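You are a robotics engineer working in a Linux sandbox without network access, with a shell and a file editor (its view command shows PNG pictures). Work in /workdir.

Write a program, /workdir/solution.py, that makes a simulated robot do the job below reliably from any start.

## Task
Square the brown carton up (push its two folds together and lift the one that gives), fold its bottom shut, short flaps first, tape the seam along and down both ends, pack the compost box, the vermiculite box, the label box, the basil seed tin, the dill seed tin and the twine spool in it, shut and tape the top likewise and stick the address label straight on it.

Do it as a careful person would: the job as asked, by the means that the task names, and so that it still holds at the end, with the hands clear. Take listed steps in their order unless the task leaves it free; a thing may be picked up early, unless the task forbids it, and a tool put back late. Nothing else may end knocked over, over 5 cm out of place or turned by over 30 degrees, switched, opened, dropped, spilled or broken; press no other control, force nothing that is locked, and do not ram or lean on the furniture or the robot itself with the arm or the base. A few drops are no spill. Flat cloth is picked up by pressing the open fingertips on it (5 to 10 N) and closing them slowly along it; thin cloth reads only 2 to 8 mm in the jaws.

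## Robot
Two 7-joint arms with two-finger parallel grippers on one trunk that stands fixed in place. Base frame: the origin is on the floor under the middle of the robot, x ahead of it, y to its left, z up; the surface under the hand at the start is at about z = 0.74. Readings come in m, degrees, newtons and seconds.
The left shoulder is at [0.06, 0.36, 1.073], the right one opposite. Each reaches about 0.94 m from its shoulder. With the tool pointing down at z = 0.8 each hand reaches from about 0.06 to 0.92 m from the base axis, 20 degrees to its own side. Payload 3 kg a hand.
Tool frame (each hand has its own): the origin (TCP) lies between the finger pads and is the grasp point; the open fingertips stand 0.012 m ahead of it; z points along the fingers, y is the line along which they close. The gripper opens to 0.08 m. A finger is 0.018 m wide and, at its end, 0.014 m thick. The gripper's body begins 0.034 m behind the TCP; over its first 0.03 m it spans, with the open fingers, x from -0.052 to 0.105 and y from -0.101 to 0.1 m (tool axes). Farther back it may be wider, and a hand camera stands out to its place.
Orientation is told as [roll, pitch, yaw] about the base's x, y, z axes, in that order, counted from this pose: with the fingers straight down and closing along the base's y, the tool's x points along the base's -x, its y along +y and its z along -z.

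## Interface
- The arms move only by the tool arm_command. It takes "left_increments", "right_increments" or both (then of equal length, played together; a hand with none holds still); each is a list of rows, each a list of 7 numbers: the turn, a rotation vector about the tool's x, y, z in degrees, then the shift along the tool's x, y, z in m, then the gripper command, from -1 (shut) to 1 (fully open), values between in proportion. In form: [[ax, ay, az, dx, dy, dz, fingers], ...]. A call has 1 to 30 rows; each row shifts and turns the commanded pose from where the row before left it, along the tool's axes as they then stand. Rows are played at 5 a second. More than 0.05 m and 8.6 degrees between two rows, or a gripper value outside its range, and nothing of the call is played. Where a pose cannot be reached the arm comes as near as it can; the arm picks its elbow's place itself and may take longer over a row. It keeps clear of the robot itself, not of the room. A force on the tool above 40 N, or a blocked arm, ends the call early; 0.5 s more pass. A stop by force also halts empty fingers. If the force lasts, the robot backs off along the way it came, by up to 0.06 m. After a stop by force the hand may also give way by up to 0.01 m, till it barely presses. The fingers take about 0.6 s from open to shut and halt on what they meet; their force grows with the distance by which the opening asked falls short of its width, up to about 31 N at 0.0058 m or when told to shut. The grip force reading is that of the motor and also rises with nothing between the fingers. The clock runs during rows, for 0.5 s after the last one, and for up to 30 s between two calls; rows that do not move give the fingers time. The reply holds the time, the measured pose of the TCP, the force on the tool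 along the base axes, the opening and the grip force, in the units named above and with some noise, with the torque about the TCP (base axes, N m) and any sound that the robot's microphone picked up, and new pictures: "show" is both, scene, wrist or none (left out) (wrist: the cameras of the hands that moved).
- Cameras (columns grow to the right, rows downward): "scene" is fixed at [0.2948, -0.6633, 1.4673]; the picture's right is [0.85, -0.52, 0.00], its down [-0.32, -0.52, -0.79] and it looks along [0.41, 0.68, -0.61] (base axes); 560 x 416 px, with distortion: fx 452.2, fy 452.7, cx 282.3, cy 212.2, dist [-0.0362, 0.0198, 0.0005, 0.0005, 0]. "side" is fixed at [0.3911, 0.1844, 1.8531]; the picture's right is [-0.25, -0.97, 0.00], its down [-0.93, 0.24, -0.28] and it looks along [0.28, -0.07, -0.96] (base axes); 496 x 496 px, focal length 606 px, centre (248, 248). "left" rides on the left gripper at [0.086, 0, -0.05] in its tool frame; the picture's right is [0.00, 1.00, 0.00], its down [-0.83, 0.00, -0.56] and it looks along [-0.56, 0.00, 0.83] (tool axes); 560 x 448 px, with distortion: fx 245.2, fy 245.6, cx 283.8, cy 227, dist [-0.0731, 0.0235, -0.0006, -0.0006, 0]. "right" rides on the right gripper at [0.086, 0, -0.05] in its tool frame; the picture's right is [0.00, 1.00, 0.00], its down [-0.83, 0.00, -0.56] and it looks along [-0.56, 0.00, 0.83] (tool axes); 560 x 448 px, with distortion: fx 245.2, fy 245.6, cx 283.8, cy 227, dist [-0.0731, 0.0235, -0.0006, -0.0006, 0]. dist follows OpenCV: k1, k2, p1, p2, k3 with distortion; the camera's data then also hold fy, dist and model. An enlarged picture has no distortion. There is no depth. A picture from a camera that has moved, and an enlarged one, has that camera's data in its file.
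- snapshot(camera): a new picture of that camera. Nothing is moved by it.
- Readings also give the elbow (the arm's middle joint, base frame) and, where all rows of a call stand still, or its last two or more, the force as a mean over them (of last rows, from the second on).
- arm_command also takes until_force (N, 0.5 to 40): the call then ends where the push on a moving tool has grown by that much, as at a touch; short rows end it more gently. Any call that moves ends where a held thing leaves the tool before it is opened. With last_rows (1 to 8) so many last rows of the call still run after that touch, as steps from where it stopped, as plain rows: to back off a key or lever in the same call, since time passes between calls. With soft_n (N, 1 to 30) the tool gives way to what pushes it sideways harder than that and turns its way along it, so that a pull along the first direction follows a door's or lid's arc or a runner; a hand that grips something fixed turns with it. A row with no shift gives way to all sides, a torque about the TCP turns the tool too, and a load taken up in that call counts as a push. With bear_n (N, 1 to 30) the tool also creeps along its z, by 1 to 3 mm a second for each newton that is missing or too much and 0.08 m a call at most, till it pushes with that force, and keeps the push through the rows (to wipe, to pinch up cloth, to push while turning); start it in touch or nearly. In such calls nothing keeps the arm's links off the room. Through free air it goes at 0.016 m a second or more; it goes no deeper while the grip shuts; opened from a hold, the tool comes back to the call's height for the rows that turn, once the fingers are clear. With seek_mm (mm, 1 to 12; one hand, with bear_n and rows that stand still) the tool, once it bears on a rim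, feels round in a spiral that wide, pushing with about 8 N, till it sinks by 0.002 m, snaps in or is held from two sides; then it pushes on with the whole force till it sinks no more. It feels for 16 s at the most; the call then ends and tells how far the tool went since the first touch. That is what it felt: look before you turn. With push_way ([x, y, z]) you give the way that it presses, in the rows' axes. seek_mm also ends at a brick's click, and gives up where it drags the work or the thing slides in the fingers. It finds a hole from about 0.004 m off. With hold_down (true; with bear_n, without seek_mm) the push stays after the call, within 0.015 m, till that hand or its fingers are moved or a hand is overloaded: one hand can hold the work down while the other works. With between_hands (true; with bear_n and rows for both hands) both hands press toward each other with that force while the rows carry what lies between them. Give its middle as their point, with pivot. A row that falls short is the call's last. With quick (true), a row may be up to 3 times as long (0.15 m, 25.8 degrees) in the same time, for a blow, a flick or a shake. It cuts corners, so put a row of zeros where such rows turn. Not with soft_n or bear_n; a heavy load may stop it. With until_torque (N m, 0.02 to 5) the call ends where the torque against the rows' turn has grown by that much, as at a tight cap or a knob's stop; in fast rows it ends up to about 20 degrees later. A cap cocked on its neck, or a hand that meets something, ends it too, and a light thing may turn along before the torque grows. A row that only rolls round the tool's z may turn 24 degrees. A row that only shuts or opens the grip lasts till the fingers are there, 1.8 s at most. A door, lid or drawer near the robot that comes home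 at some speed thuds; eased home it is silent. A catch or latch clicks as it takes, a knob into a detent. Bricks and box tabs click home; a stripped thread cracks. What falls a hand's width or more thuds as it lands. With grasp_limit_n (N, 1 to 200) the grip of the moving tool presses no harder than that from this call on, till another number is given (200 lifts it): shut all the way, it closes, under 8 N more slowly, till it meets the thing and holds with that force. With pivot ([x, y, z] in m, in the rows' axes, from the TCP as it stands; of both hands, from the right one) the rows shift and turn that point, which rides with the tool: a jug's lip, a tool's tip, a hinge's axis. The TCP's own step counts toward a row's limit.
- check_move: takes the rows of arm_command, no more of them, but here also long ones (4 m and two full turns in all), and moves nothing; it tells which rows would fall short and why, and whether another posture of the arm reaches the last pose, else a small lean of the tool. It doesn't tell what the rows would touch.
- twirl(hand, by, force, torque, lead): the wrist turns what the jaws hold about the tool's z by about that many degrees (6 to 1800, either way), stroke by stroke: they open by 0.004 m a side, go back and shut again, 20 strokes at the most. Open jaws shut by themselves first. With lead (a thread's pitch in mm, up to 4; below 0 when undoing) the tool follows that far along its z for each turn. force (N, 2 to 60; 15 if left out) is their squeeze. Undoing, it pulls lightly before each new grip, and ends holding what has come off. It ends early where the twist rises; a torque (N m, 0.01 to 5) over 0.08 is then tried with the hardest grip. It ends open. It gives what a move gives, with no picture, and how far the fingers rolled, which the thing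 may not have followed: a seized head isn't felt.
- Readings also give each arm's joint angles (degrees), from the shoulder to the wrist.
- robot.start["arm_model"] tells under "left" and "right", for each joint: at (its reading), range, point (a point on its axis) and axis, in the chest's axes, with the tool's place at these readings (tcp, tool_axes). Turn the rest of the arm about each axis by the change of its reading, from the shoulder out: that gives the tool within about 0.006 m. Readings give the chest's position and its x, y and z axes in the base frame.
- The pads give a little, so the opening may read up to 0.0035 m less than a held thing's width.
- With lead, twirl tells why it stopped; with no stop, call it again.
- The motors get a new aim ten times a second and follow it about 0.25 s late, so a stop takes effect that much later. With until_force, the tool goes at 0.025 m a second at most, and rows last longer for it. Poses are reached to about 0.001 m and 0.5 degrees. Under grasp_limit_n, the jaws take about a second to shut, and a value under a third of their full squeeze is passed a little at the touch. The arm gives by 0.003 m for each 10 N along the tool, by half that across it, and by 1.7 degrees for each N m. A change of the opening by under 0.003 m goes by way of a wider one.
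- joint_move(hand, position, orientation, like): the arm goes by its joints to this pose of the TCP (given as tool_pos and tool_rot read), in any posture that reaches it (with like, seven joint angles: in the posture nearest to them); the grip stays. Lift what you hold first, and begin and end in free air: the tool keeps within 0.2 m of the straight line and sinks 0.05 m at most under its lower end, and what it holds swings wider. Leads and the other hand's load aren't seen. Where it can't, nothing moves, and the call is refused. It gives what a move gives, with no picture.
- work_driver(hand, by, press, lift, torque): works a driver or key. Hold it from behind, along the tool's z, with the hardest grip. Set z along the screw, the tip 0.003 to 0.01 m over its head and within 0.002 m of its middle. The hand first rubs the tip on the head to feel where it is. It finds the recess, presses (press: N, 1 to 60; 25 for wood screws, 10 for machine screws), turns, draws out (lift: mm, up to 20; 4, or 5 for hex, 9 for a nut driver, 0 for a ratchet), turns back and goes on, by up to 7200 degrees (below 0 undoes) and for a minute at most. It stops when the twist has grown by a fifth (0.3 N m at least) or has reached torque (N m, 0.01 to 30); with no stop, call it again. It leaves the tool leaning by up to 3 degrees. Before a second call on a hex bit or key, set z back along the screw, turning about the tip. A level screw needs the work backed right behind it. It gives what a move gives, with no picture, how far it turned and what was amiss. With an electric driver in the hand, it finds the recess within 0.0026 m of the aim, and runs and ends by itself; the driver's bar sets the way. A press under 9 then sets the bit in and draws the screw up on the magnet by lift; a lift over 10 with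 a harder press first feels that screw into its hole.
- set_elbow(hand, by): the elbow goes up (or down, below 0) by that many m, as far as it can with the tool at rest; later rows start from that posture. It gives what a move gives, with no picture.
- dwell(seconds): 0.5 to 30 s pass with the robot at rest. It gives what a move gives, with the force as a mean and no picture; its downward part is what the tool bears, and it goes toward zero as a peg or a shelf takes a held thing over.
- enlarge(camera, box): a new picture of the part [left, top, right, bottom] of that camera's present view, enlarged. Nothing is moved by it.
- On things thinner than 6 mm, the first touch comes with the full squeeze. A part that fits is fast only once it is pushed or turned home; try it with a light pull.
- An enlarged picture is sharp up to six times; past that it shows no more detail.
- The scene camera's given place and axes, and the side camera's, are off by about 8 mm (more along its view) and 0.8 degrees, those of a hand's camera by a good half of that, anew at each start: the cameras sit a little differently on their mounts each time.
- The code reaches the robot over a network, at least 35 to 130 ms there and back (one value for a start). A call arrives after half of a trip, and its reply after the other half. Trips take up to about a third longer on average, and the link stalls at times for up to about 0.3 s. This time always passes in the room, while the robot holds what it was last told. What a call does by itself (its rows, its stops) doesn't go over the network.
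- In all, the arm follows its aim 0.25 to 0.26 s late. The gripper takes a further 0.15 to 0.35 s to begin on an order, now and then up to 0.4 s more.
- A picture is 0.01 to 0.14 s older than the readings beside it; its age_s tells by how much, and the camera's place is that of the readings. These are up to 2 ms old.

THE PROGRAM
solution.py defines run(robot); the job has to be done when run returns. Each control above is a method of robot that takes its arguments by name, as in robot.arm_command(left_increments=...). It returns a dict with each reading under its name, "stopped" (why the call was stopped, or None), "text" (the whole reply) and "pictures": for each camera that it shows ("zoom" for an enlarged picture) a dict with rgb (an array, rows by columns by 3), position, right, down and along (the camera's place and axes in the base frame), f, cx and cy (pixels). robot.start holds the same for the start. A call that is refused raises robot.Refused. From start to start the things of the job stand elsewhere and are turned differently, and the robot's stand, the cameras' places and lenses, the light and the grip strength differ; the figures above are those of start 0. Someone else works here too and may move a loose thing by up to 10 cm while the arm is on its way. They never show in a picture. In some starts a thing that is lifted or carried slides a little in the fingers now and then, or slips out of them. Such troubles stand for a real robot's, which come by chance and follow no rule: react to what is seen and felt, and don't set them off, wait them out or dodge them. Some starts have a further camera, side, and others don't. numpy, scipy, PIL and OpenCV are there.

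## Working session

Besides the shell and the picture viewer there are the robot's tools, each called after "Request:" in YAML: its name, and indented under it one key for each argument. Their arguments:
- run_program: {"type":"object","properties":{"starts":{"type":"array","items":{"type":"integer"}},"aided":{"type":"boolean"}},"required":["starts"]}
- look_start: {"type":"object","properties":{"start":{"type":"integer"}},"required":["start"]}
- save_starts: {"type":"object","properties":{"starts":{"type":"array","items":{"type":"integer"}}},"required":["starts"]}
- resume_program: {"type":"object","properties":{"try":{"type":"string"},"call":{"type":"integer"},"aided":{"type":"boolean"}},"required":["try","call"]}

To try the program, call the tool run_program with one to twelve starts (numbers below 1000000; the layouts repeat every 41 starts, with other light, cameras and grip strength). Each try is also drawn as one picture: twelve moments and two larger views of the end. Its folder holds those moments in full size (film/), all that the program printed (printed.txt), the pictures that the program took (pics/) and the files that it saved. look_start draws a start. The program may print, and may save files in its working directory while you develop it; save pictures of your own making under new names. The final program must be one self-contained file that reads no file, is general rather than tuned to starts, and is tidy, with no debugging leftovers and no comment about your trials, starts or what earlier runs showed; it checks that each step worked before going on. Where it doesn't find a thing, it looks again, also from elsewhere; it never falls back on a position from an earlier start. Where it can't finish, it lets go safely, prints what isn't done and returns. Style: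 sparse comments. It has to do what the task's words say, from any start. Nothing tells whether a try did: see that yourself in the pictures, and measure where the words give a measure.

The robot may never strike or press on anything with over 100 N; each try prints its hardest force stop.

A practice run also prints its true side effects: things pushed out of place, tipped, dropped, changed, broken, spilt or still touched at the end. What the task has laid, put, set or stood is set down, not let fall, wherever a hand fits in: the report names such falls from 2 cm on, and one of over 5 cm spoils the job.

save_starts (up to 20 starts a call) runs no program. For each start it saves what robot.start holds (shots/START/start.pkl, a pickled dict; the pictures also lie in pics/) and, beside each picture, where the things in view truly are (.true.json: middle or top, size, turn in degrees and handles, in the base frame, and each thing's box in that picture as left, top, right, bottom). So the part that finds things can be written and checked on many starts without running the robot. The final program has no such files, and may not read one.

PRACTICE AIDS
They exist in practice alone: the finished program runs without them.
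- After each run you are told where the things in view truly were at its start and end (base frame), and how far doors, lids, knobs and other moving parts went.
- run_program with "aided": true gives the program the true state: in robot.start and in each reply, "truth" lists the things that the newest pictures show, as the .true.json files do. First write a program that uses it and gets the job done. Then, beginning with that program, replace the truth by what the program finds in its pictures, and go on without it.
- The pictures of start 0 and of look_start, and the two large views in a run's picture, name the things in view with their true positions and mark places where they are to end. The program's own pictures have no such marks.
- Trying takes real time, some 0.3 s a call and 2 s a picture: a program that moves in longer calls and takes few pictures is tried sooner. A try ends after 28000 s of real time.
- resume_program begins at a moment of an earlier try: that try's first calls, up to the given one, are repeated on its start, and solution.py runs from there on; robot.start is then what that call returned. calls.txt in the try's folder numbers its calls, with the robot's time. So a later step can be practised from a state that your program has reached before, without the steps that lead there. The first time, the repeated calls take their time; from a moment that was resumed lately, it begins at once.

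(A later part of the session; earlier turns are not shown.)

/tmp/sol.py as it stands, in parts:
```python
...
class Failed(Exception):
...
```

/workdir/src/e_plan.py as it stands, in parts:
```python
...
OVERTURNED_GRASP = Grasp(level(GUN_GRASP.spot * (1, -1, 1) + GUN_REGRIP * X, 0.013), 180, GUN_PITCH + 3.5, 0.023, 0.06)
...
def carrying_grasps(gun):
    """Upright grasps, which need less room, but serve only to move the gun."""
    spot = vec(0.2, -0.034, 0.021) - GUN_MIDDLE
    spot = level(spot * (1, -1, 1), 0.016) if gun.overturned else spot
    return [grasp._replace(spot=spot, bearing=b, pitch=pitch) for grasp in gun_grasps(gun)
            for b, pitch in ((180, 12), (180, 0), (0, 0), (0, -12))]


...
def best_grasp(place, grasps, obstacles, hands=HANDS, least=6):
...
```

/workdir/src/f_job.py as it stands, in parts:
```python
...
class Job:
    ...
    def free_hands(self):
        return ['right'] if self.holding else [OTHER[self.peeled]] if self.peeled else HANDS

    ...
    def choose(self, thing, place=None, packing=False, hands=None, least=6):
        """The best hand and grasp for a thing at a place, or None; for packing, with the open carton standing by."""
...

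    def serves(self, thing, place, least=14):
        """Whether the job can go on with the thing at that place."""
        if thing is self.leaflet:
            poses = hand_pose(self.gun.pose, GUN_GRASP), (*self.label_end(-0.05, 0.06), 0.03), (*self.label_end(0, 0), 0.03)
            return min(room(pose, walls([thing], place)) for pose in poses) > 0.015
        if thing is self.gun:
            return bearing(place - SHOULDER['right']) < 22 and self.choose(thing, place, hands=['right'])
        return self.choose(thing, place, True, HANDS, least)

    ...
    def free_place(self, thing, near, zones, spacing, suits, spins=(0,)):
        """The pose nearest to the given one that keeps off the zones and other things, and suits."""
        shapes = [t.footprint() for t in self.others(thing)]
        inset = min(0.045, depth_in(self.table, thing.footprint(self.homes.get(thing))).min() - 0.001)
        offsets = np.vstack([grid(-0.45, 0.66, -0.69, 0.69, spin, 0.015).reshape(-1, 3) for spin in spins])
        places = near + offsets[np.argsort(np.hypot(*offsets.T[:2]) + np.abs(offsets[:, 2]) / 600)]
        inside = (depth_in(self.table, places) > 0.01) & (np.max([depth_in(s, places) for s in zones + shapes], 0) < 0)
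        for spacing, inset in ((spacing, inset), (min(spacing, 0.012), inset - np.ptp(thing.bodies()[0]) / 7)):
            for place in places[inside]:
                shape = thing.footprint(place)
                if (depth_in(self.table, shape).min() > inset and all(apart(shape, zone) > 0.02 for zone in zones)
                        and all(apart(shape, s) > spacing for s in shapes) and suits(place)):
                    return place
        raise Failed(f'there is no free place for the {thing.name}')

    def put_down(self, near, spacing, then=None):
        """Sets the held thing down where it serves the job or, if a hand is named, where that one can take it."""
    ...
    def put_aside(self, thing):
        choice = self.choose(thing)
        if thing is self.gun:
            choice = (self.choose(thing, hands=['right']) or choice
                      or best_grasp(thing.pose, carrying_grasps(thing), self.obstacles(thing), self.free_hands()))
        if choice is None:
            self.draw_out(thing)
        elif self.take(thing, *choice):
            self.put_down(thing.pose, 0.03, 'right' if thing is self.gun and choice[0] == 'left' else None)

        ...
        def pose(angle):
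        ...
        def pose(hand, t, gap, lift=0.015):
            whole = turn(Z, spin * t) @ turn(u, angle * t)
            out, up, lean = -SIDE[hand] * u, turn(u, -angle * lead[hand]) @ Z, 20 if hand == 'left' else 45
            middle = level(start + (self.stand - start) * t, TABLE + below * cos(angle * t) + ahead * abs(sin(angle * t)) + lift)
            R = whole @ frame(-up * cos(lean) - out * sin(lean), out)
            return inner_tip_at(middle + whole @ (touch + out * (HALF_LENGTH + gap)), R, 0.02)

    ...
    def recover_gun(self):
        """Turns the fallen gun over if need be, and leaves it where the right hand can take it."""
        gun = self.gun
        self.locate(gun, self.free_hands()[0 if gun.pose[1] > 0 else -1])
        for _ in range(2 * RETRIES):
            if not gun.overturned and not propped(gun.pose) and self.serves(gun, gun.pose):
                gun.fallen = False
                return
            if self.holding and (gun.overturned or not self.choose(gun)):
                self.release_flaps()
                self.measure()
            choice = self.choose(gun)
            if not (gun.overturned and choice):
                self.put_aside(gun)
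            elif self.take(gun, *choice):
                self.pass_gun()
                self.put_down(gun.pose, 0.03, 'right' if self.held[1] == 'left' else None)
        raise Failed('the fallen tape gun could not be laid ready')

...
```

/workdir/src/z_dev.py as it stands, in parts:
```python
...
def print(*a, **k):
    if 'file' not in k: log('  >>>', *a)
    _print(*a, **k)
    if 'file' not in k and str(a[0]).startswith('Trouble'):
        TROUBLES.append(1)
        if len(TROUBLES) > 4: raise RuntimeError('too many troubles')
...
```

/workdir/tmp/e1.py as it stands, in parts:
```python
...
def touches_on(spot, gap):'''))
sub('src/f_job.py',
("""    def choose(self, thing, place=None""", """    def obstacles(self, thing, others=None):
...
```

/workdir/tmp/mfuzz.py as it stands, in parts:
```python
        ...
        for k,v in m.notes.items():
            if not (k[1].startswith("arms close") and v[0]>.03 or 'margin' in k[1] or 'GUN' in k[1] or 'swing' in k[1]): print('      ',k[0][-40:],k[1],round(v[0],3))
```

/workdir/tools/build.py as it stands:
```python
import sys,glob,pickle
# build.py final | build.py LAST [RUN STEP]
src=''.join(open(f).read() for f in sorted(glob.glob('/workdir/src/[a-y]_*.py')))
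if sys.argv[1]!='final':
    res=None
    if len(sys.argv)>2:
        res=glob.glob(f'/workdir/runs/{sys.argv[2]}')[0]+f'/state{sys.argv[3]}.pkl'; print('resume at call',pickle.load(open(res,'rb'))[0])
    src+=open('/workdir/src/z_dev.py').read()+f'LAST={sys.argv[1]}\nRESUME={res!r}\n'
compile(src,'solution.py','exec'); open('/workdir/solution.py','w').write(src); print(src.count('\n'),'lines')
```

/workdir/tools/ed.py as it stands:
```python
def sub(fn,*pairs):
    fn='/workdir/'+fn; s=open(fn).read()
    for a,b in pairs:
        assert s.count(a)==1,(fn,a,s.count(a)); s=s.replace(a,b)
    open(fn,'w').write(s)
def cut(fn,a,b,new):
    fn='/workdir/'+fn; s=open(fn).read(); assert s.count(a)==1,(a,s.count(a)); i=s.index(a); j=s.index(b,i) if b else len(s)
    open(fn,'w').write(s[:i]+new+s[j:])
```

```bash
cd /workdir; cat > tmp/e2.py <<'E'
from ed import *
sub('src/f_job.py',
("""        choice = self.choose(thing)
        if thing is self.gun:
            choice = (self.choose(thing, hands=['right']) or choice
                      or best_grasp(thing.pose, carrying_grasps(thing), self.obstacles(thing), self.free_hands()))
        if choice is None:""","""        choice = self.choose_for_gun() if thing is self.gun else self.choose(thing)
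        if choice is None:"""),
("""    def serves(self, thing, place, least=14):""","""    def choose_for_gun(self):
        \"\"\"A grasp to move the gun by; the left hand reaches over the carton only where the right one has none.\"\"\"
        gun, obstacles = self.gun, self.obstacles(self.gun)
        options = [('right', gun_grasps), ('right', carrying_grasps), ('left', gun_grasps), ('left', carrying_grasps)]
        if gun.pose[1] > 0 or not gun.fallen:
            options.insert(1, options.pop(2))
        return next(filter(None, (best_grasp(gun.pose, grasps(gun), obstacles, [hand])
                                  for hand, grasps in options if hand in self.free_hands())), None)

    def serves(self, thing, place, least=14):"""),
("""            if self.holding and (gun.overturned or not self.choose(gun)):""","""            if self.holding and (gun.overturned or not self.choose_for_gun()):"""),
("""            choice = self.choose(gun)
            if not (gun.overturned and choice):""","""            choice = self.choose_for_gun()
            if not (choice and choice[1].pitch == OVERTURNED_GRASP.pitch):"""),
("""                    return place
        raise Failed(f'there is no free place""","""                    return place
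        if zones and thing.fallen:
            return self.free_place(thing, near, [], spacing, suits, spins)
        raise Failed(f'there is no free place"""))
E
PYTHONPATH=tools python3 tmp/e2.py; python3 tools/build.py final; sed -i "s/or 'swing' in k\[1\])/or 'swing' in k[1] or 'pass_gun' in k[0] and 'arm' in k[1])/" tmp/mfuzz.py
(for n in 30 23; do OMP_NUM_THREADS=1 timeout 100 python3 tmp/mfuzz.py $n > tmp/fz$n.txt 2>&1 & done; wait); cat tmp/fz{23,30}.txt; (OMP_NUM_THREADS=1 python3 tools/mock.py 23 26 > tmp/m1.txt & OMP_NUM_THREADS=1 python3 tools/mock.py 24 27 > tmp/m2.txt; wait); cat tmp/m1.txt tmp/m2.txt
```

```text
2209 lines
23 [  0.41   -0.215 127.245] False ok 69 s cpu 3 ['drag', ('r', 25)]
       8>put_aside:1504>take:1411>approach:1400 right hand near carton 0.0
23 [ 0.457 -0.485 77.97 ] True ok 85 s cpu 2 [('r', 28.5)]
23 [  0.599  -0.363 -54.307] False ok 15 s cpu 0 []
23 [  0.384  -0.338 -71.477] True ok 88 s cpu 17 [('r', 28.5)]
23 [ 0.556 -0.285 66.092] False ok 45 s cpu 1 ['drag']
23 [   0.681   -0.16  -173.442] True ok 98 s cpu 14 ['drag', ('r', 28.5)]
23 [  0.697  -0.284 126.483] False ok 15 s cpu 0 []
23 [   0.588   -0.198 -134.886] True ok 92 s cpu 17 [('r', 28.5)]
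       recover_gun:2159>take:1414 right wrist spin -100.605
       recover_gun:2159>take:1415 right wrist spin -124.259
30 [   0.475   -0.354 -146.782] False ok 16 s cpu 0 []
30 [  0.664  -0.135 132.328] True FAILED there is no free place for the tape gun [] ['recover_gun:2158', 'put_aside:1503', 'draw_out:1542', 'free_place:1485']
30 [  0.523  -0.552 -36.429] False ok 16 s cpu 0 []
30 [ 0.664 -0.465 51.88 ] True ok 110 s cpu 58 ['drag', ('r', 28.5)]
       ver_gun:2161>put_down:1498>set_down:1461 left ARM near carton -0.016
       ver_gun:2161>put_down:1498>set_down:1462 left ARM near carton -0.027
       ver_gun:2161>put_down:1498>set_down:1467 left ARM near carton -0.016
30 [ 0.757 -0.241 87.744] False ok 16 s cpu 0 []
23 done 475 calls 979 s; cpu 23 jm 60 elbow 3
     79 stand_up:1716>tumble:1694 right wrist spin -103.555 
     216 pack:1989>open_top:1986>splay:1751 right wrist spin -107.847 
     218 pack:1989>open_top:1986>splay:1752 right wrist spin -107.846 
26 done 472 calls 985 s; cpu 24 jm 67 elbow 3
     68 square_up:1667>raise_wall:1656 left margin j4 4.419 
     69 square_up:1667>raise_wall:1657>rest:1248 left margin j4 4.217 
     84 stand_up:1716>tumble:1694 left margin j4 2.502 
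     86 stand_up:1716>tumble:1696 left margin j4 2.741 
     225 pack:1989>open_top:1986>splay:1751 right wrist spin -107.847 
     227 pack:1989>open_top:1986>splay:1752 right wrist spin -107.846 
     426 stick_label:2058>peel_label:2038 right wrist spin -104.17 
     427 stick_label:2058>peel_label:2039 right wrist spin -100.674 
24 done 490 calls 1000 s; cpu 26 jm 62 elbow 3
     112 stand_up:1716>tumble:1696 left wrist spin -148.907 
     113 stand_up:1716>tumble:1699 left wrist spin -148.223 
     114 stand_up:1716>tumble:1707 left wrist spin -133.022 
     154 <lambda>:2101>seal:1853>take_gun:1866>take:1415 right wrist spin -103.481 
     248 pack:1989>open_top:1986>splay:1751 right wrist spin -107.847 
     250 pack:1989>open_top:1986>splay:1752 right wrist spin -107.846 
     369 <lambda>:2103>seal:1853>take_gun:1866>take:1415 right wrist spin -103.474 
27 done 460 calls 959 s; cpu 23 jm 59 elbow 2
     25 square_up:1666>bring_flat:1584>drag:1513 right hand near tape gun 0.001 
     69 square_up:1667>raise_wall:1657>rest:1250 left REFUSED -0.072 
     81 stand_up:1716>tumble:1696 left wrist spin -138.032 
     82 stand_up:1716>tumble:1699 left wrist spin -140.788 
     83 stand_up:1716>tumble:1707 left wrist spin -135.168 
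     217 pack:1989>open_top:1986>splay:1751 right wrist spin -107.847 
     219 pack:1989>open_top:1986>splay:1752 right wrist spin -107.846 
     412 stick_label:2058>peel_label:2037 right wrist spin -103.434 
     414 stick_label:2058>peel_label:2038 right wrist spin -113.905 
     415 stick_label:2058>peel_label:2039 right wrist spin -111.511 
     416 stick_label:2058>peel_label:2040 right wrist spin -103.75 
     417 stick_label:2058>peel_label:2042 right wrist spin -102.459 
```

```bash
cd /workdir; for d in runs/05[6-9]* runs/06*; do echo $d $(stat -c %y $d/solution.py | cut -c12-19) $(stat -c %y $d/film.png | cut -c12-19) $(tail -1 $d/calls.txt); done
```

```text
runs/056_start142 06:40:47 00:00:00 260 520.1 s joint_move
runs/057_start134 07:02:05 00:00:00 636 1297.2 s joint_move
runs/057_start142 07:02:03 00:00:00 307 505.7 s snapshot
runs/057_start152 07:02:01 00:00:00 460 944.8 s joint_move
runs/057_start156 07:02:04 00:00:00 656 1313.3 s joint_move
runs/058_start142 08:13:41 00:00:00 195 372.9 s snapshot
runs/059_start208 08:30:58 00:00:00 473 974.0 s joint_move
runs/059_start211 08:30:57 00:00:00 228 415.9 s snapshot
runs/059_start215 08:30:58 00:00:00 473 948.9 s joint_move
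runs/059_start236 08:30:57 00:00:00 680 1296.2 s snapshot
runs/060_start209 09:42:34 00:00:00 456 955.5 s joint_move
runs/060_start211 09:42:33 00:00:00 466 980.2 s joint_move
runs/060_start213 09:42:34 00:00:00 665 1392.0 s joint_move
runs/060_start220 09:42:36 00:00:00 524 1041.4 s snapshot
runs/061_start214 11:58:52 00:00:00 458 918.4 s joint_move
runs/061_start217 11:58:55 00:00:00 586 1163.8 s joint_move
runs/061_start221 11:58:52 00:00:00 456 908.8 s joint_move
runs/061_start222 11:58:52 00:00:00 624 1250.3 s joint_move
runs/062_start224 12:50:05 00:00:00 689 1351.0 s joint_move
runs/062_start225 12:50:08 00:00:00 462 912.5 s joint_move
runs/062_start226 12:50:08 00:00:00 487 972.8 s joint_move
runs/062_start227 12:50:07 00:00:00 549 999.6 s joint_move
```

Request:
run_program:
  starts: [228,229,231,232]

```text
start 228: the program ran to its end; ended at 1175 s after 588 calls; force stops 1, the hardest at 40 N; side effects: none; picture: runs/063_start228/film.png
truly, at the start (base frame, m): brown carton middle [0.507, -0.08, 0.742], turned -109.0 degrees; compost box middle [0.492, 0.234, 0.76], turned -38.0 degrees; brown carton inside top [0.464, -0.065, 0.818], turned -109.0 degrees; vermiculite box middle [0.828, 0.184, 0.758], turned -2.0 degrees; label box middle [0.576, 0.104, 0.75], turned 117.0 degrees; basil seed tin middle [0.735, 0.043, 0.752], turned -86.0 degrees; dill seed tin middle [0.684, 0.253, 0.752], turned -52.0 degrees; twine spool middle [0.774, 0.318, 0.76], turned -142.0 degrees; address label middle [0.742, -0.525, 0.815], turned -58.0 degrees; brown carton back top flap middle [0.541, -0.251, 0.751], turned to 0.0 degrees (shut 90.0, open 0.0); brown carton right top flap middle [0.528, -0.278, 0.744], turned to -0.0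 degrees (shut 90.0, open 0.0); brown carton back wall middle [0.457, -0.222, 0.751], turned to 178.0 degrees (shut 90.0, open 0.0); brown carton right wall middle [0.447, -0.25, 0.744], turned to 2.0 degrees (shut 90.0, open 0.0); brown carton front top flap middle [0.59, -0.109, 0.742], turned to 0.0 degrees (shut 90.0, open 0.0); brown carton left top flap middle [0.597, -0.08, 0.748], turned to 0.0 degrees (shut 90.0, open 0.0); leaflet middle [0.887, -0.188, 0.873], turned -90.0 degrees
truly, at the end (base frame, m): brown carton middle [0.524, 0.014, 0.792], turned -55.0 degrees; compost box middle [0.423, -0.007, 0.767], turned 126.0 degrees; brown carton inside top [0.461, -0.03, 0.748], turned -55.0 degrees; vermiculite box middle [0.476, -0.085, 0.765], turned 126.0 degrees; label box middle [0.476, 0.003, 0.756], turned 125.0 degrees; basil seed tin middle [0.425, -0.01, 0.8], turned 95.0 degrees; dill seed tin middle [0.453, -0.055, 0.798], turned -47.0 degrees; twine spool middle [0.515, -0.062, 0.774], turned -140.0 degrees; address label middle [0.49, -0.01, 0.845], turned 36.0 degrees; red tape gun middle [0.537, -0.573, 0.769], turned -84.0 degrees; label feeder middle [0.764, -0.511, 0.777], turned -58.0 degrees; brown carton right wall middle [0.523, -0.117, 0.792], turned to 89.8 degrees (shut 90.0, open 0.0)
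truly, parts that move: brown carton back top flap turns from 90 (shut) to 0 (open) degrees: 0 at the start, -134.7 to 90.3 on the way, 89.9 at the end; brown carton right top flap turns from 90 (shut) to 0 (open) degrees: -0 at the start, -0 to 96.2 on the way, 89.8 at the end; brown carton back wall turns from 90 (shut) to 0 (open) degrees: 178 at the start, 46.4 to 178 on the way, 90.2 at the end; brown carton right wall turns from 90 (shut) to 0 (open) degrees: 2 at the start, 2 to 133.6 on the way, 89.8 at the end; brown carton front top flap turns from 90 (shut) to 0 (open) degrees: 0 at the start, -132.6 to 90.3 on the way, 90.1 at the end; brown carton left top flap turns from 90 (shut) to 0 (open) degrees: 0 at the start, 0 to 94.7 on the way, 89.8 at the end; brown carton back bottom flap turns from 90 (shut) to 0 (open) degrees: 0 at the start, -68.1 to 90.3 on the way, 90 at the end; brown carton right bottom flap turns from 90 (shut) to 0 (open) degrees: -0 at the start, -0 to 138.8 on the way, 89.7 at the end
Trouble: stopped in row 4 (left hand): the held thing left the tool.
Trouble: stopped (right hand): the held thing left the tool.
Trouble: stopped in row 10 (left hand): the held thing left the tool.
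Trouble: stopped in row 4 (left hand): the held thing left the tool.
The carton is packed, taped and labelled.

start 229: the program ran to its end; ended at 982 s after 490 calls; force stops 0; side effects: none; picture: runs/063_start229/film.png
truly, at the start (base frame, m): brown carton middle [0.582, -0.078, 0.742], turned -95.0 degrees; compost box middle [0.601, 0.188, 0.76], turned 54.0 degrees; brown carton inside top [0.537, -0.074, 0.818], turned -95.0 degrees; vermiculite box middle [0.761, 0.348, 0.758], turned 103.0 degrees; label box middle [0.722, 0.192, 0.75], turned -60.0 degrees; basil seed tin middle [0.606, 0.296, 0.752], turned 107.0 degrees; dill seed tin middle [0.649, 0.089, 0.752], turned 47.0 degrees; twine spool middle [0.487, 0.095, 0.76], turned -75.0 degrees; address label middle [0.817, -0.444, 0.815], turned -93.0 degrees; brown carton back top flap middle [0.657, -0.235, 0.751], turned to 0.0 degrees (shut 90.0, open 0.0); brown carton back wall middle [0.569, -0.227, 0.751], turned to 178.0 degrees (shut 90.0, open 0.0); brown carton right top flap middle [0.651, -0.264, 0.744], turned to -0.0 degrees (shut 90.0, open 0.0); brown carton right wall middle [0.566, -0.257, 0.744], turned to 2.0 degrees (shut 90.0, open 0.0); brown carton back bottom flap middle [0.48, -0.219, 0.751], turned to 0.0 degrees (shut 90.0, open 0.0); brown carton right bottom flap middle [0.481, -0.25, 0.744], turned to -0.0 degrees (shut 90.0, open 0.0); brown carton front top flap middle [0.67, -0.085, 0.742], turned to 0.0 degrees (shut 90.0, open 0.0)
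truly, at the end (base frame, m): brown carton middle [0.524, 0.018, 0.792], turned -54.0 degrees; compost box middle [0.421, -0.001, 0.767], turned 126.0 degrees; brown carton inside top [0.462, -0.027, 0.748], turned -54.0 degrees; vermiculite box middle [0.473, -0.079, 0.765], turned 126.0 degrees; label box middle [0.476, 0.007, 0.756], turned 128.0 degrees; basil seed tin middle [0.421, -0.006, 0.8], turned -106.0 degrees; dill seed tin middle [0.454, -0.056, 0.795], turned 134.0 degrees; twine spool middle [0.512, -0.055, 0.767], turned -60.0 degrees; address label middle [0.491, -0.011, 0.845], turned 36.0 degrees; red tape gun middle [0.502, -0.485, 0.769], turned -75.0 degrees; label feeder middle [0.843, -0.445, 0.777], turned -93.0 degrees
truly, parts that move: brown carton back top flap turns from 90 (shut) to 0 (open) degrees: 0 at the start, -131.5 to 90.2 on the way, 89.9 at the end; brown carton back wall turns from 90 (shut) to 0 (open) degrees: 178 at the start, 46.3 to 178 on the way, 90.2 at the end; brown carton right top flap turns from 90 (shut) to 0 (open) degrees: -0 at the start, -0 to 97 on the way, 89.7 at the end; brown carton right wall turns from 90 (shut) to 0 (open) degrees: 2 at the start, 2 to 133.7 on the way, 89.8 at the end; brown carton back bottom flap turns from 90 (shut) to 0 (open) degrees: 0 at the start, -70.2 to 90.3 on the way, 90 at the end; brown carton right bottom flap turns from 90 (shut) to 0 (open) degrees: -0 at the start, -0 to 139.8 on the way, 89.7 at the end; brown carton front top flap turns from 90 (shut) to 0 (open) degrees: 0 at the start, -131.8 to 90.2 on the way, 90 at the end; brown carton front bottom flap turns from 90 (shut) to 0 (open) degrees: 0 at the start, -68.3 to 90.3 on the way, 90 at the end
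The carton is packed, taped and labelled.

start 231: the program ran to its end; ended at 968 s after 470 calls; force stops 0; side effects: none; picture: runs/063_start231/film.png
truly, at the start (base frame, m): brown carton middle [0.617, -0.11, 0.742], turned -156.0 degrees; compost box middle [0.517, 0.209, 0.76], turned -65.0 degrees; brown carton inside top [0.599, -0.07, 0.818], turned -156.0 degrees; vermiculite box middle [0.759, 0.278, 0.758], turned -15.0 degrees; label box middle [0.686, 0.112, 0.75], turned 88.0 degrees; basil seed tin middle [0.616, 0.157, 0.752], turned -112.0 degrees; dill seed tin middle [0.821, 0.378, 0.752], turned -113.0 degrees; twine spool middle [0.749, 0.115, 0.76], turned 32.0 degrees; address label middle [0.876, -0.381, 0.815], turned -108.0 degrees; brown carton back wall middle [0.48, -0.172, 0.751], turned to 178.0 degrees (shut 90.0, open 0.0); brown carton back top flap middle [0.517, -0.253, 0.751], turned to 0.0 degrees (shut 90.0, open 0.0); brown carton back bottom flap middle [0.444, -0.091, 0.751], turned to 0.0 degrees (shut 90.0, open 0.0); brown carton right bottom flap middle [0.418, -0.106, 0.744], turned to -0.0 degrees (shut 90.0, open 0.0); brown carton front top flap middle [0.653, -0.191, 0.742], turned to 0.0 degrees (shut 90.0, open 0.0); brown carton left wall middle [0.645, -0.098, 0.748], turned to 2.0 degrees (shut 90.0, open 0.0); brown carton left top flap middle [0.679, -0.175, 0.748], turned to 0.0 degrees (shut 90.0, open 0.0)
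truly, at the end (base frame, m): brown carton middle [0.519, 0.021, 0.792], turned -53.0 degrees; brown carton inside top [0.457, -0.025, 0.748], turned -53.0 degrees; vermiculite box middle [0.468, -0.078, 0.765], turned 127.0 degrees; label box middle [0.47, 0.008, 0.756], turned 128.0 degrees; basil seed tin middle [0.419, -0.007, 0.8], turned 122.0 degrees; dill seed tin middle [0.45, -0.053, 0.795], turned -112.0 degrees; twine spool middle [0.509, -0.052, 0.767], turned 65.0 degrees; address label middle [0.487, -0.002, 0.845], turned 36.0 degrees; red tape gun middle [0.576, -0.44, 0.769], turned -68.0 degrees
truly, parts that move: brown carton back wall turns from 90 (shut) to 0 (open) degrees: 178 at the start, 47.7 to 178 on the way, 90.2 at the end; brown carton back top flap turns from 90 (shut) to 0 (open) degrees: 0 at the start, -133.3 to 90.1 on the way, 89.7 at the end; brown carton back bottom flap turns from 90 (shut) to 0 (open) degrees: 0 at the start, -70.1 to 90.3 on the way, 90 at the end; brown carton right bottom flap turns from 90 (shut) to 0 (open) degrees: -0 at the start, -0 to 140.8 on the way, 89.7 at the end; brown carton front top flap turns from 90 (shut) to 0 (open) degrees: 0 at the start, -129.2 to 90 on the way, 90 at the end; brown carton left wall turns from 90 (shut) to 0 (open) degrees: 2 at the start, 2 to 132.3 on the way, 89.8 at the end; brown carton left top flap turns from 90 (shut) to 0 (open) degrees: 0 at the start, 0 to 95.1 on the way, 89.7 at the end; brown carton left bottom flap turns from 90 (shut) to 0 (open) degrees: 0 at the start, 0 to 144.1 on the way, 89.7 at the end
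The carton is packed, taped and labelled.

start 232: the program ran to its end; ended at 1022 s after 513 calls; force stops 0; side effects: none; picture: runs/063_start232/film.png
truly, at the start (base frame, m): brown carton middle [0.662, -0.024, 0.742], turned -116.0 degrees; compost box middle [0.626, 0.282, 0.76], turned -82.0 degrees; brown carton inside top [0.622, -0.004, 0.818], turned -116.0 degrees; vermiculite box middle [0.716, 0.22, 0.758], turned -50.0 degrees; label box middle [0.85, 0.274, 0.75], turned -84.0 degrees; basil seed tin middle [0.489, 0.33, 0.752], turned 174.0 degrees; dill seed tin middle [0.753, 0.389, 0.752], turned 100.0 degrees; twine spool middle [0.526, 0.211, 0.76], turned -20.0 degrees; address label middle [0.844, -0.345, 0.815], turned -106.0 degrees; brown carton back top flap middle [0.677, -0.197, 0.751], turned to 0.0 degrees (shut 90.0, open 0.0); brown carton right top flap middle [0.661, -0.223, 0.744], turned to -0.0 degrees (shut 90.0, open 0.0); brown carton back wall middle [0.597, -0.158, 0.751], turned to 178.0 degrees (shut 90.0, open 0.0); brown carton right wall middle [0.584, -0.186, 0.744], turned to 2.0 degrees (shut 90.0, open 0.0); brown carton back bottom flap middle [0.517, -0.12, 0.751], turned to 0.0 degrees (shut 90.0, open 0.0); brown carton right bottom flap middle [0.508, -0.149, 0.744], turned to -0.0 degrees (shut 90.0, open 0.0); red tape gun middle [0.622, -0.408, 0.769], turned -61.0 degrees
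truly, at the end (base frame, m): brown carton middle [0.518, 0.024, 0.792], turned -54.0 degrees; compost box middle [0.416, 0.003, 0.767], turned -55.0 degrees; brown carton inside top [0.456, -0.021, 0.748], turned -54.0 degrees; vermiculite box middle [0.473, -0.078, 0.765], turned -55.0 degrees; label box middle [0.468, 0.011, 0.756], turned -52.0 degrees; basil seed tin middle [0.417, -0.001, 0.8], turned 101.0 degrees; dill seed tin middle [0.448, -0.046, 0.795], turned 79.0 degrees; twine spool middle [0.511, -0.051, 0.767], turned 12.0 degrees; address label middle [0.485, -0.006, 0.845], turned 36.0 degrees; red tape gun middle [0.621, -0.409, 0.769], turned -61.0 degrees; teaspoon middle [0.64, -0.8, 0.857], turned -15.0 degrees; label feeder middle [0.869, -0.352, 0.777], turned -106.0 degrees; bowl of vermiculite middle [0.78, -0.8, 0.875], turned -90.0 degrees
truly, parts that move: brown carton back top flap turns from 90 (shut) to 0 (open) degrees: 0 at the start, -132.7 to 90 on the way, 89.7 at the end; brown carton right top flap turns from 90 (shut) to 0 (open) degrees: -0 at the start, -0 to 95 on the way, 89.7 at the end; brown carton back wall turns from 90 (shut) to 0 (open) degrees: 178 at the start, 47.4 to 178 on the way, 90.6 at the end; brown carton right wall turns from 90 (shut) to 0 (open) degrees: 2 at the start, 2 to 132.6 on the way, 89.4 at the end; brown carton back bottom flap turns from 90 (shut) to 0 (open) degrees: 0 at the start, -70.9 to 90.3 on the way, 90 at the end; brown carton right bottom flap turns from 90 (shut) to 0 (open) degrees: -0 at the start, -0 to 143.3 on the way, 89.7 at the end; brown carton left bottom flap turns from 90 (shut) to 0 (open) degrees: 0 at the start, 0 to 143.2 on the way, 89.7 at the end; brown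 carton left wall turns from 90 (shut) to 0 (open) degrees: 2 at the start, 2 to 92.5 on the way, 89.4 at the end
Trouble: the tape gun slipped out of the fingers.
Trouble: stopped in row 20 (left hand): the held thing left the tool.
The carton is packed, taped and labelled.
```

```bash
cd /workdir; cp solution.py tmp/solution_063.py; python3 - <<'E'
import cv2,numpy as np
ims=[]
for r in ('063_start228','063_start229','063_start231','063_start232'):
    im=cv2.imread(f'/workdir/runs/{r}/film.png'); ims.append(cv2.resize(im[600:,:],None,fx=.8,fy=.8,interpolation=cv2.INTER_AREA))
cv2.imwrite('/workdir/tmp/a.png',np.vstack(ims))
import glob
rows=[]
for r in ('062_start224','062_start225','062_start226','063_start228','063_start229','063_start231','063_start232'):
    fs=sorted(glob.glob(f'/workdir/runs/{r}/pics/*.png'),key=lambda f:int(f.split('/')[-1].split('_')[0]))
    print(r,[f.split('/')[-1] for f in fs[-6:]])
E
```

```text
062_start224 ['737_left.png', '738_right.png', '740_left.png', '741_right.png', '743_left.png', '744_right.png']
062_start225 ['461_right.png', '467_right.png', '472_right.png', '474_left.png', '507_left.png', '508_right.png']
062_start226 ['482_right.png', '489_right.png', '494_right.png', '496_left.png', '532_left.png', '533_right.png']
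063_start228 ['619_left.png', '620_right.png', '630_right.png', '634_right.png', '637_right.png', '644_right.png']
063_start229 ['487_right.png', '496_right.png', '501_right.png', '504_left.png', '536_left.png', '537_right.png']
063_start231 ['468_right.png', '474_right.png', '479_right.png', '481_left.png', '514_left.png', '515_right.png']
063_start232 ['515_right.png', '521_right.png', '526_right.png', '528_left.png', '561_left.png', '562_right.png']
```

View /workdir/tmp/a.png

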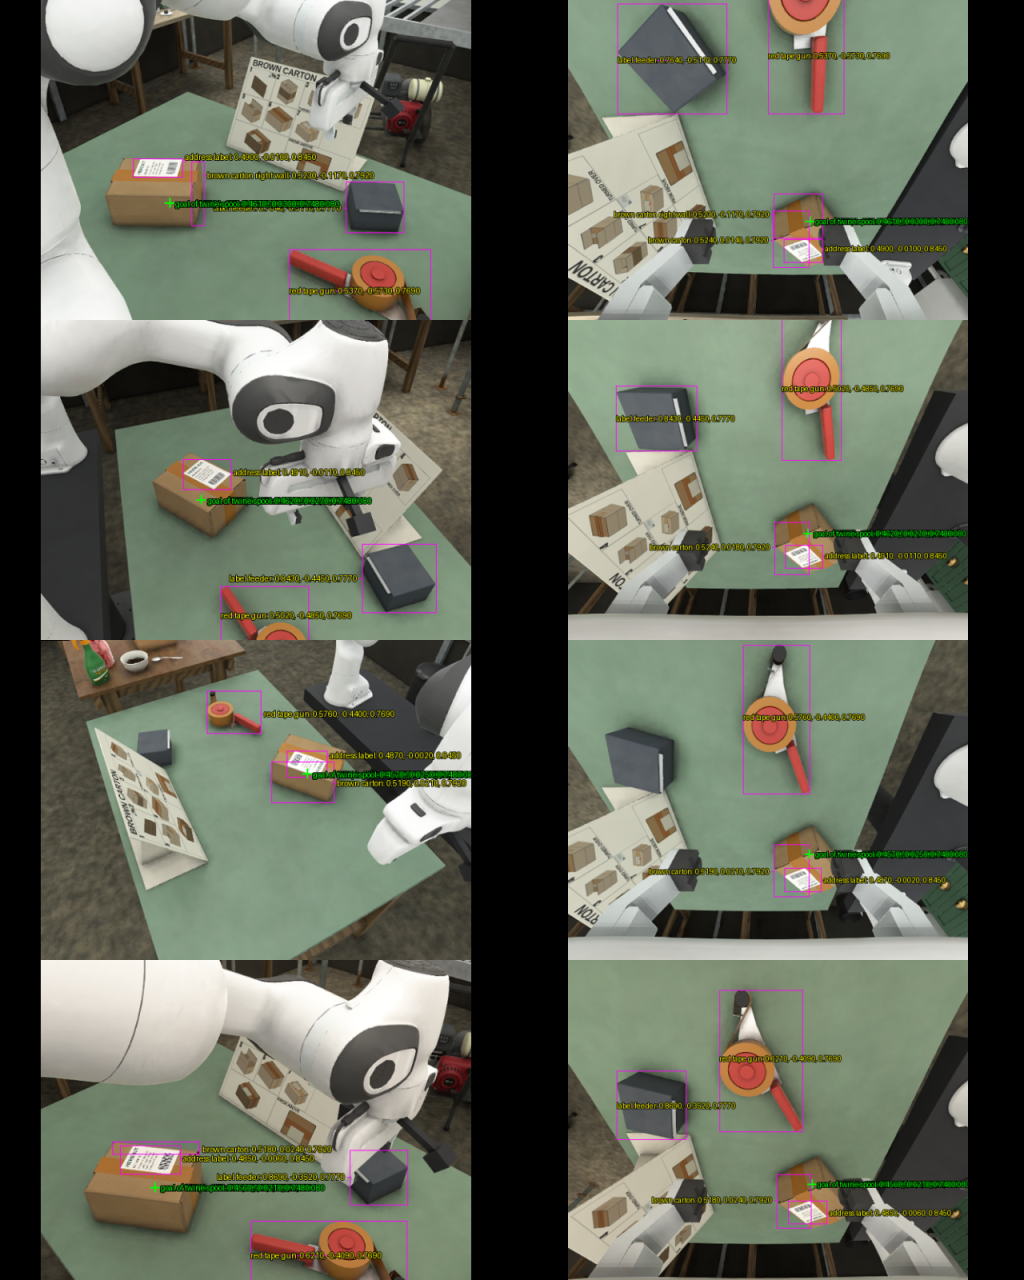

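```bash
cd /workdir; python3 - <<'E'
import cv2,numpy as np,glob
rows=[]
for r,a,b in (('062_start224',None,None),('062_start225',507,508),('062_start226',532,533),('063_start228',619,620),('063_start229',536,537),('063_start231',514,515),('063_start232',561,562)):
    if a is None:
        fs=sorted(glob.glob(f'/workdir/runs/{r}/pics/*.png'),key=lambda f:int(f.split('/')[-1].split('_')[0])); print([f.split('/')[-1] for f in fs[-24:]]); continue
    ims=[cv2.resize(cv2.imread(glob.glob(f'/workdir/runs/{r}/pics/{n}_*.png')[0])[130:330,170:400],None,fx=1.35,fy=1.35,interpolation=cv2.INTER_CUBIC) for n in (a,b)]
    im=np.hstack(ims); cv2.putText(im,r,(4,16),0,.5,(0,255,255),1); rows.append(im)
cv2.imwrite('/workdir/tmp/a.png',np.vstack([np.hstack(rows[i:i+2]) for i in (0,2,4)]))
E
```

```text
['690_left.png', '693_left.png', '699_left.png', '701_left.png', '702_right.png', '704_left.png', '705_right.png', '707_left.png', '708_right.png', '710_left.png', '711_right.png', '713_left.png', '714_right.png', '729_left.png', '731_left.png', '732_right.png', '734_left.png', '735_right.png', '737_left.png', '738_right.png', '740_left.png', '741_right.png', '743_left.png', '744_right.png']
```

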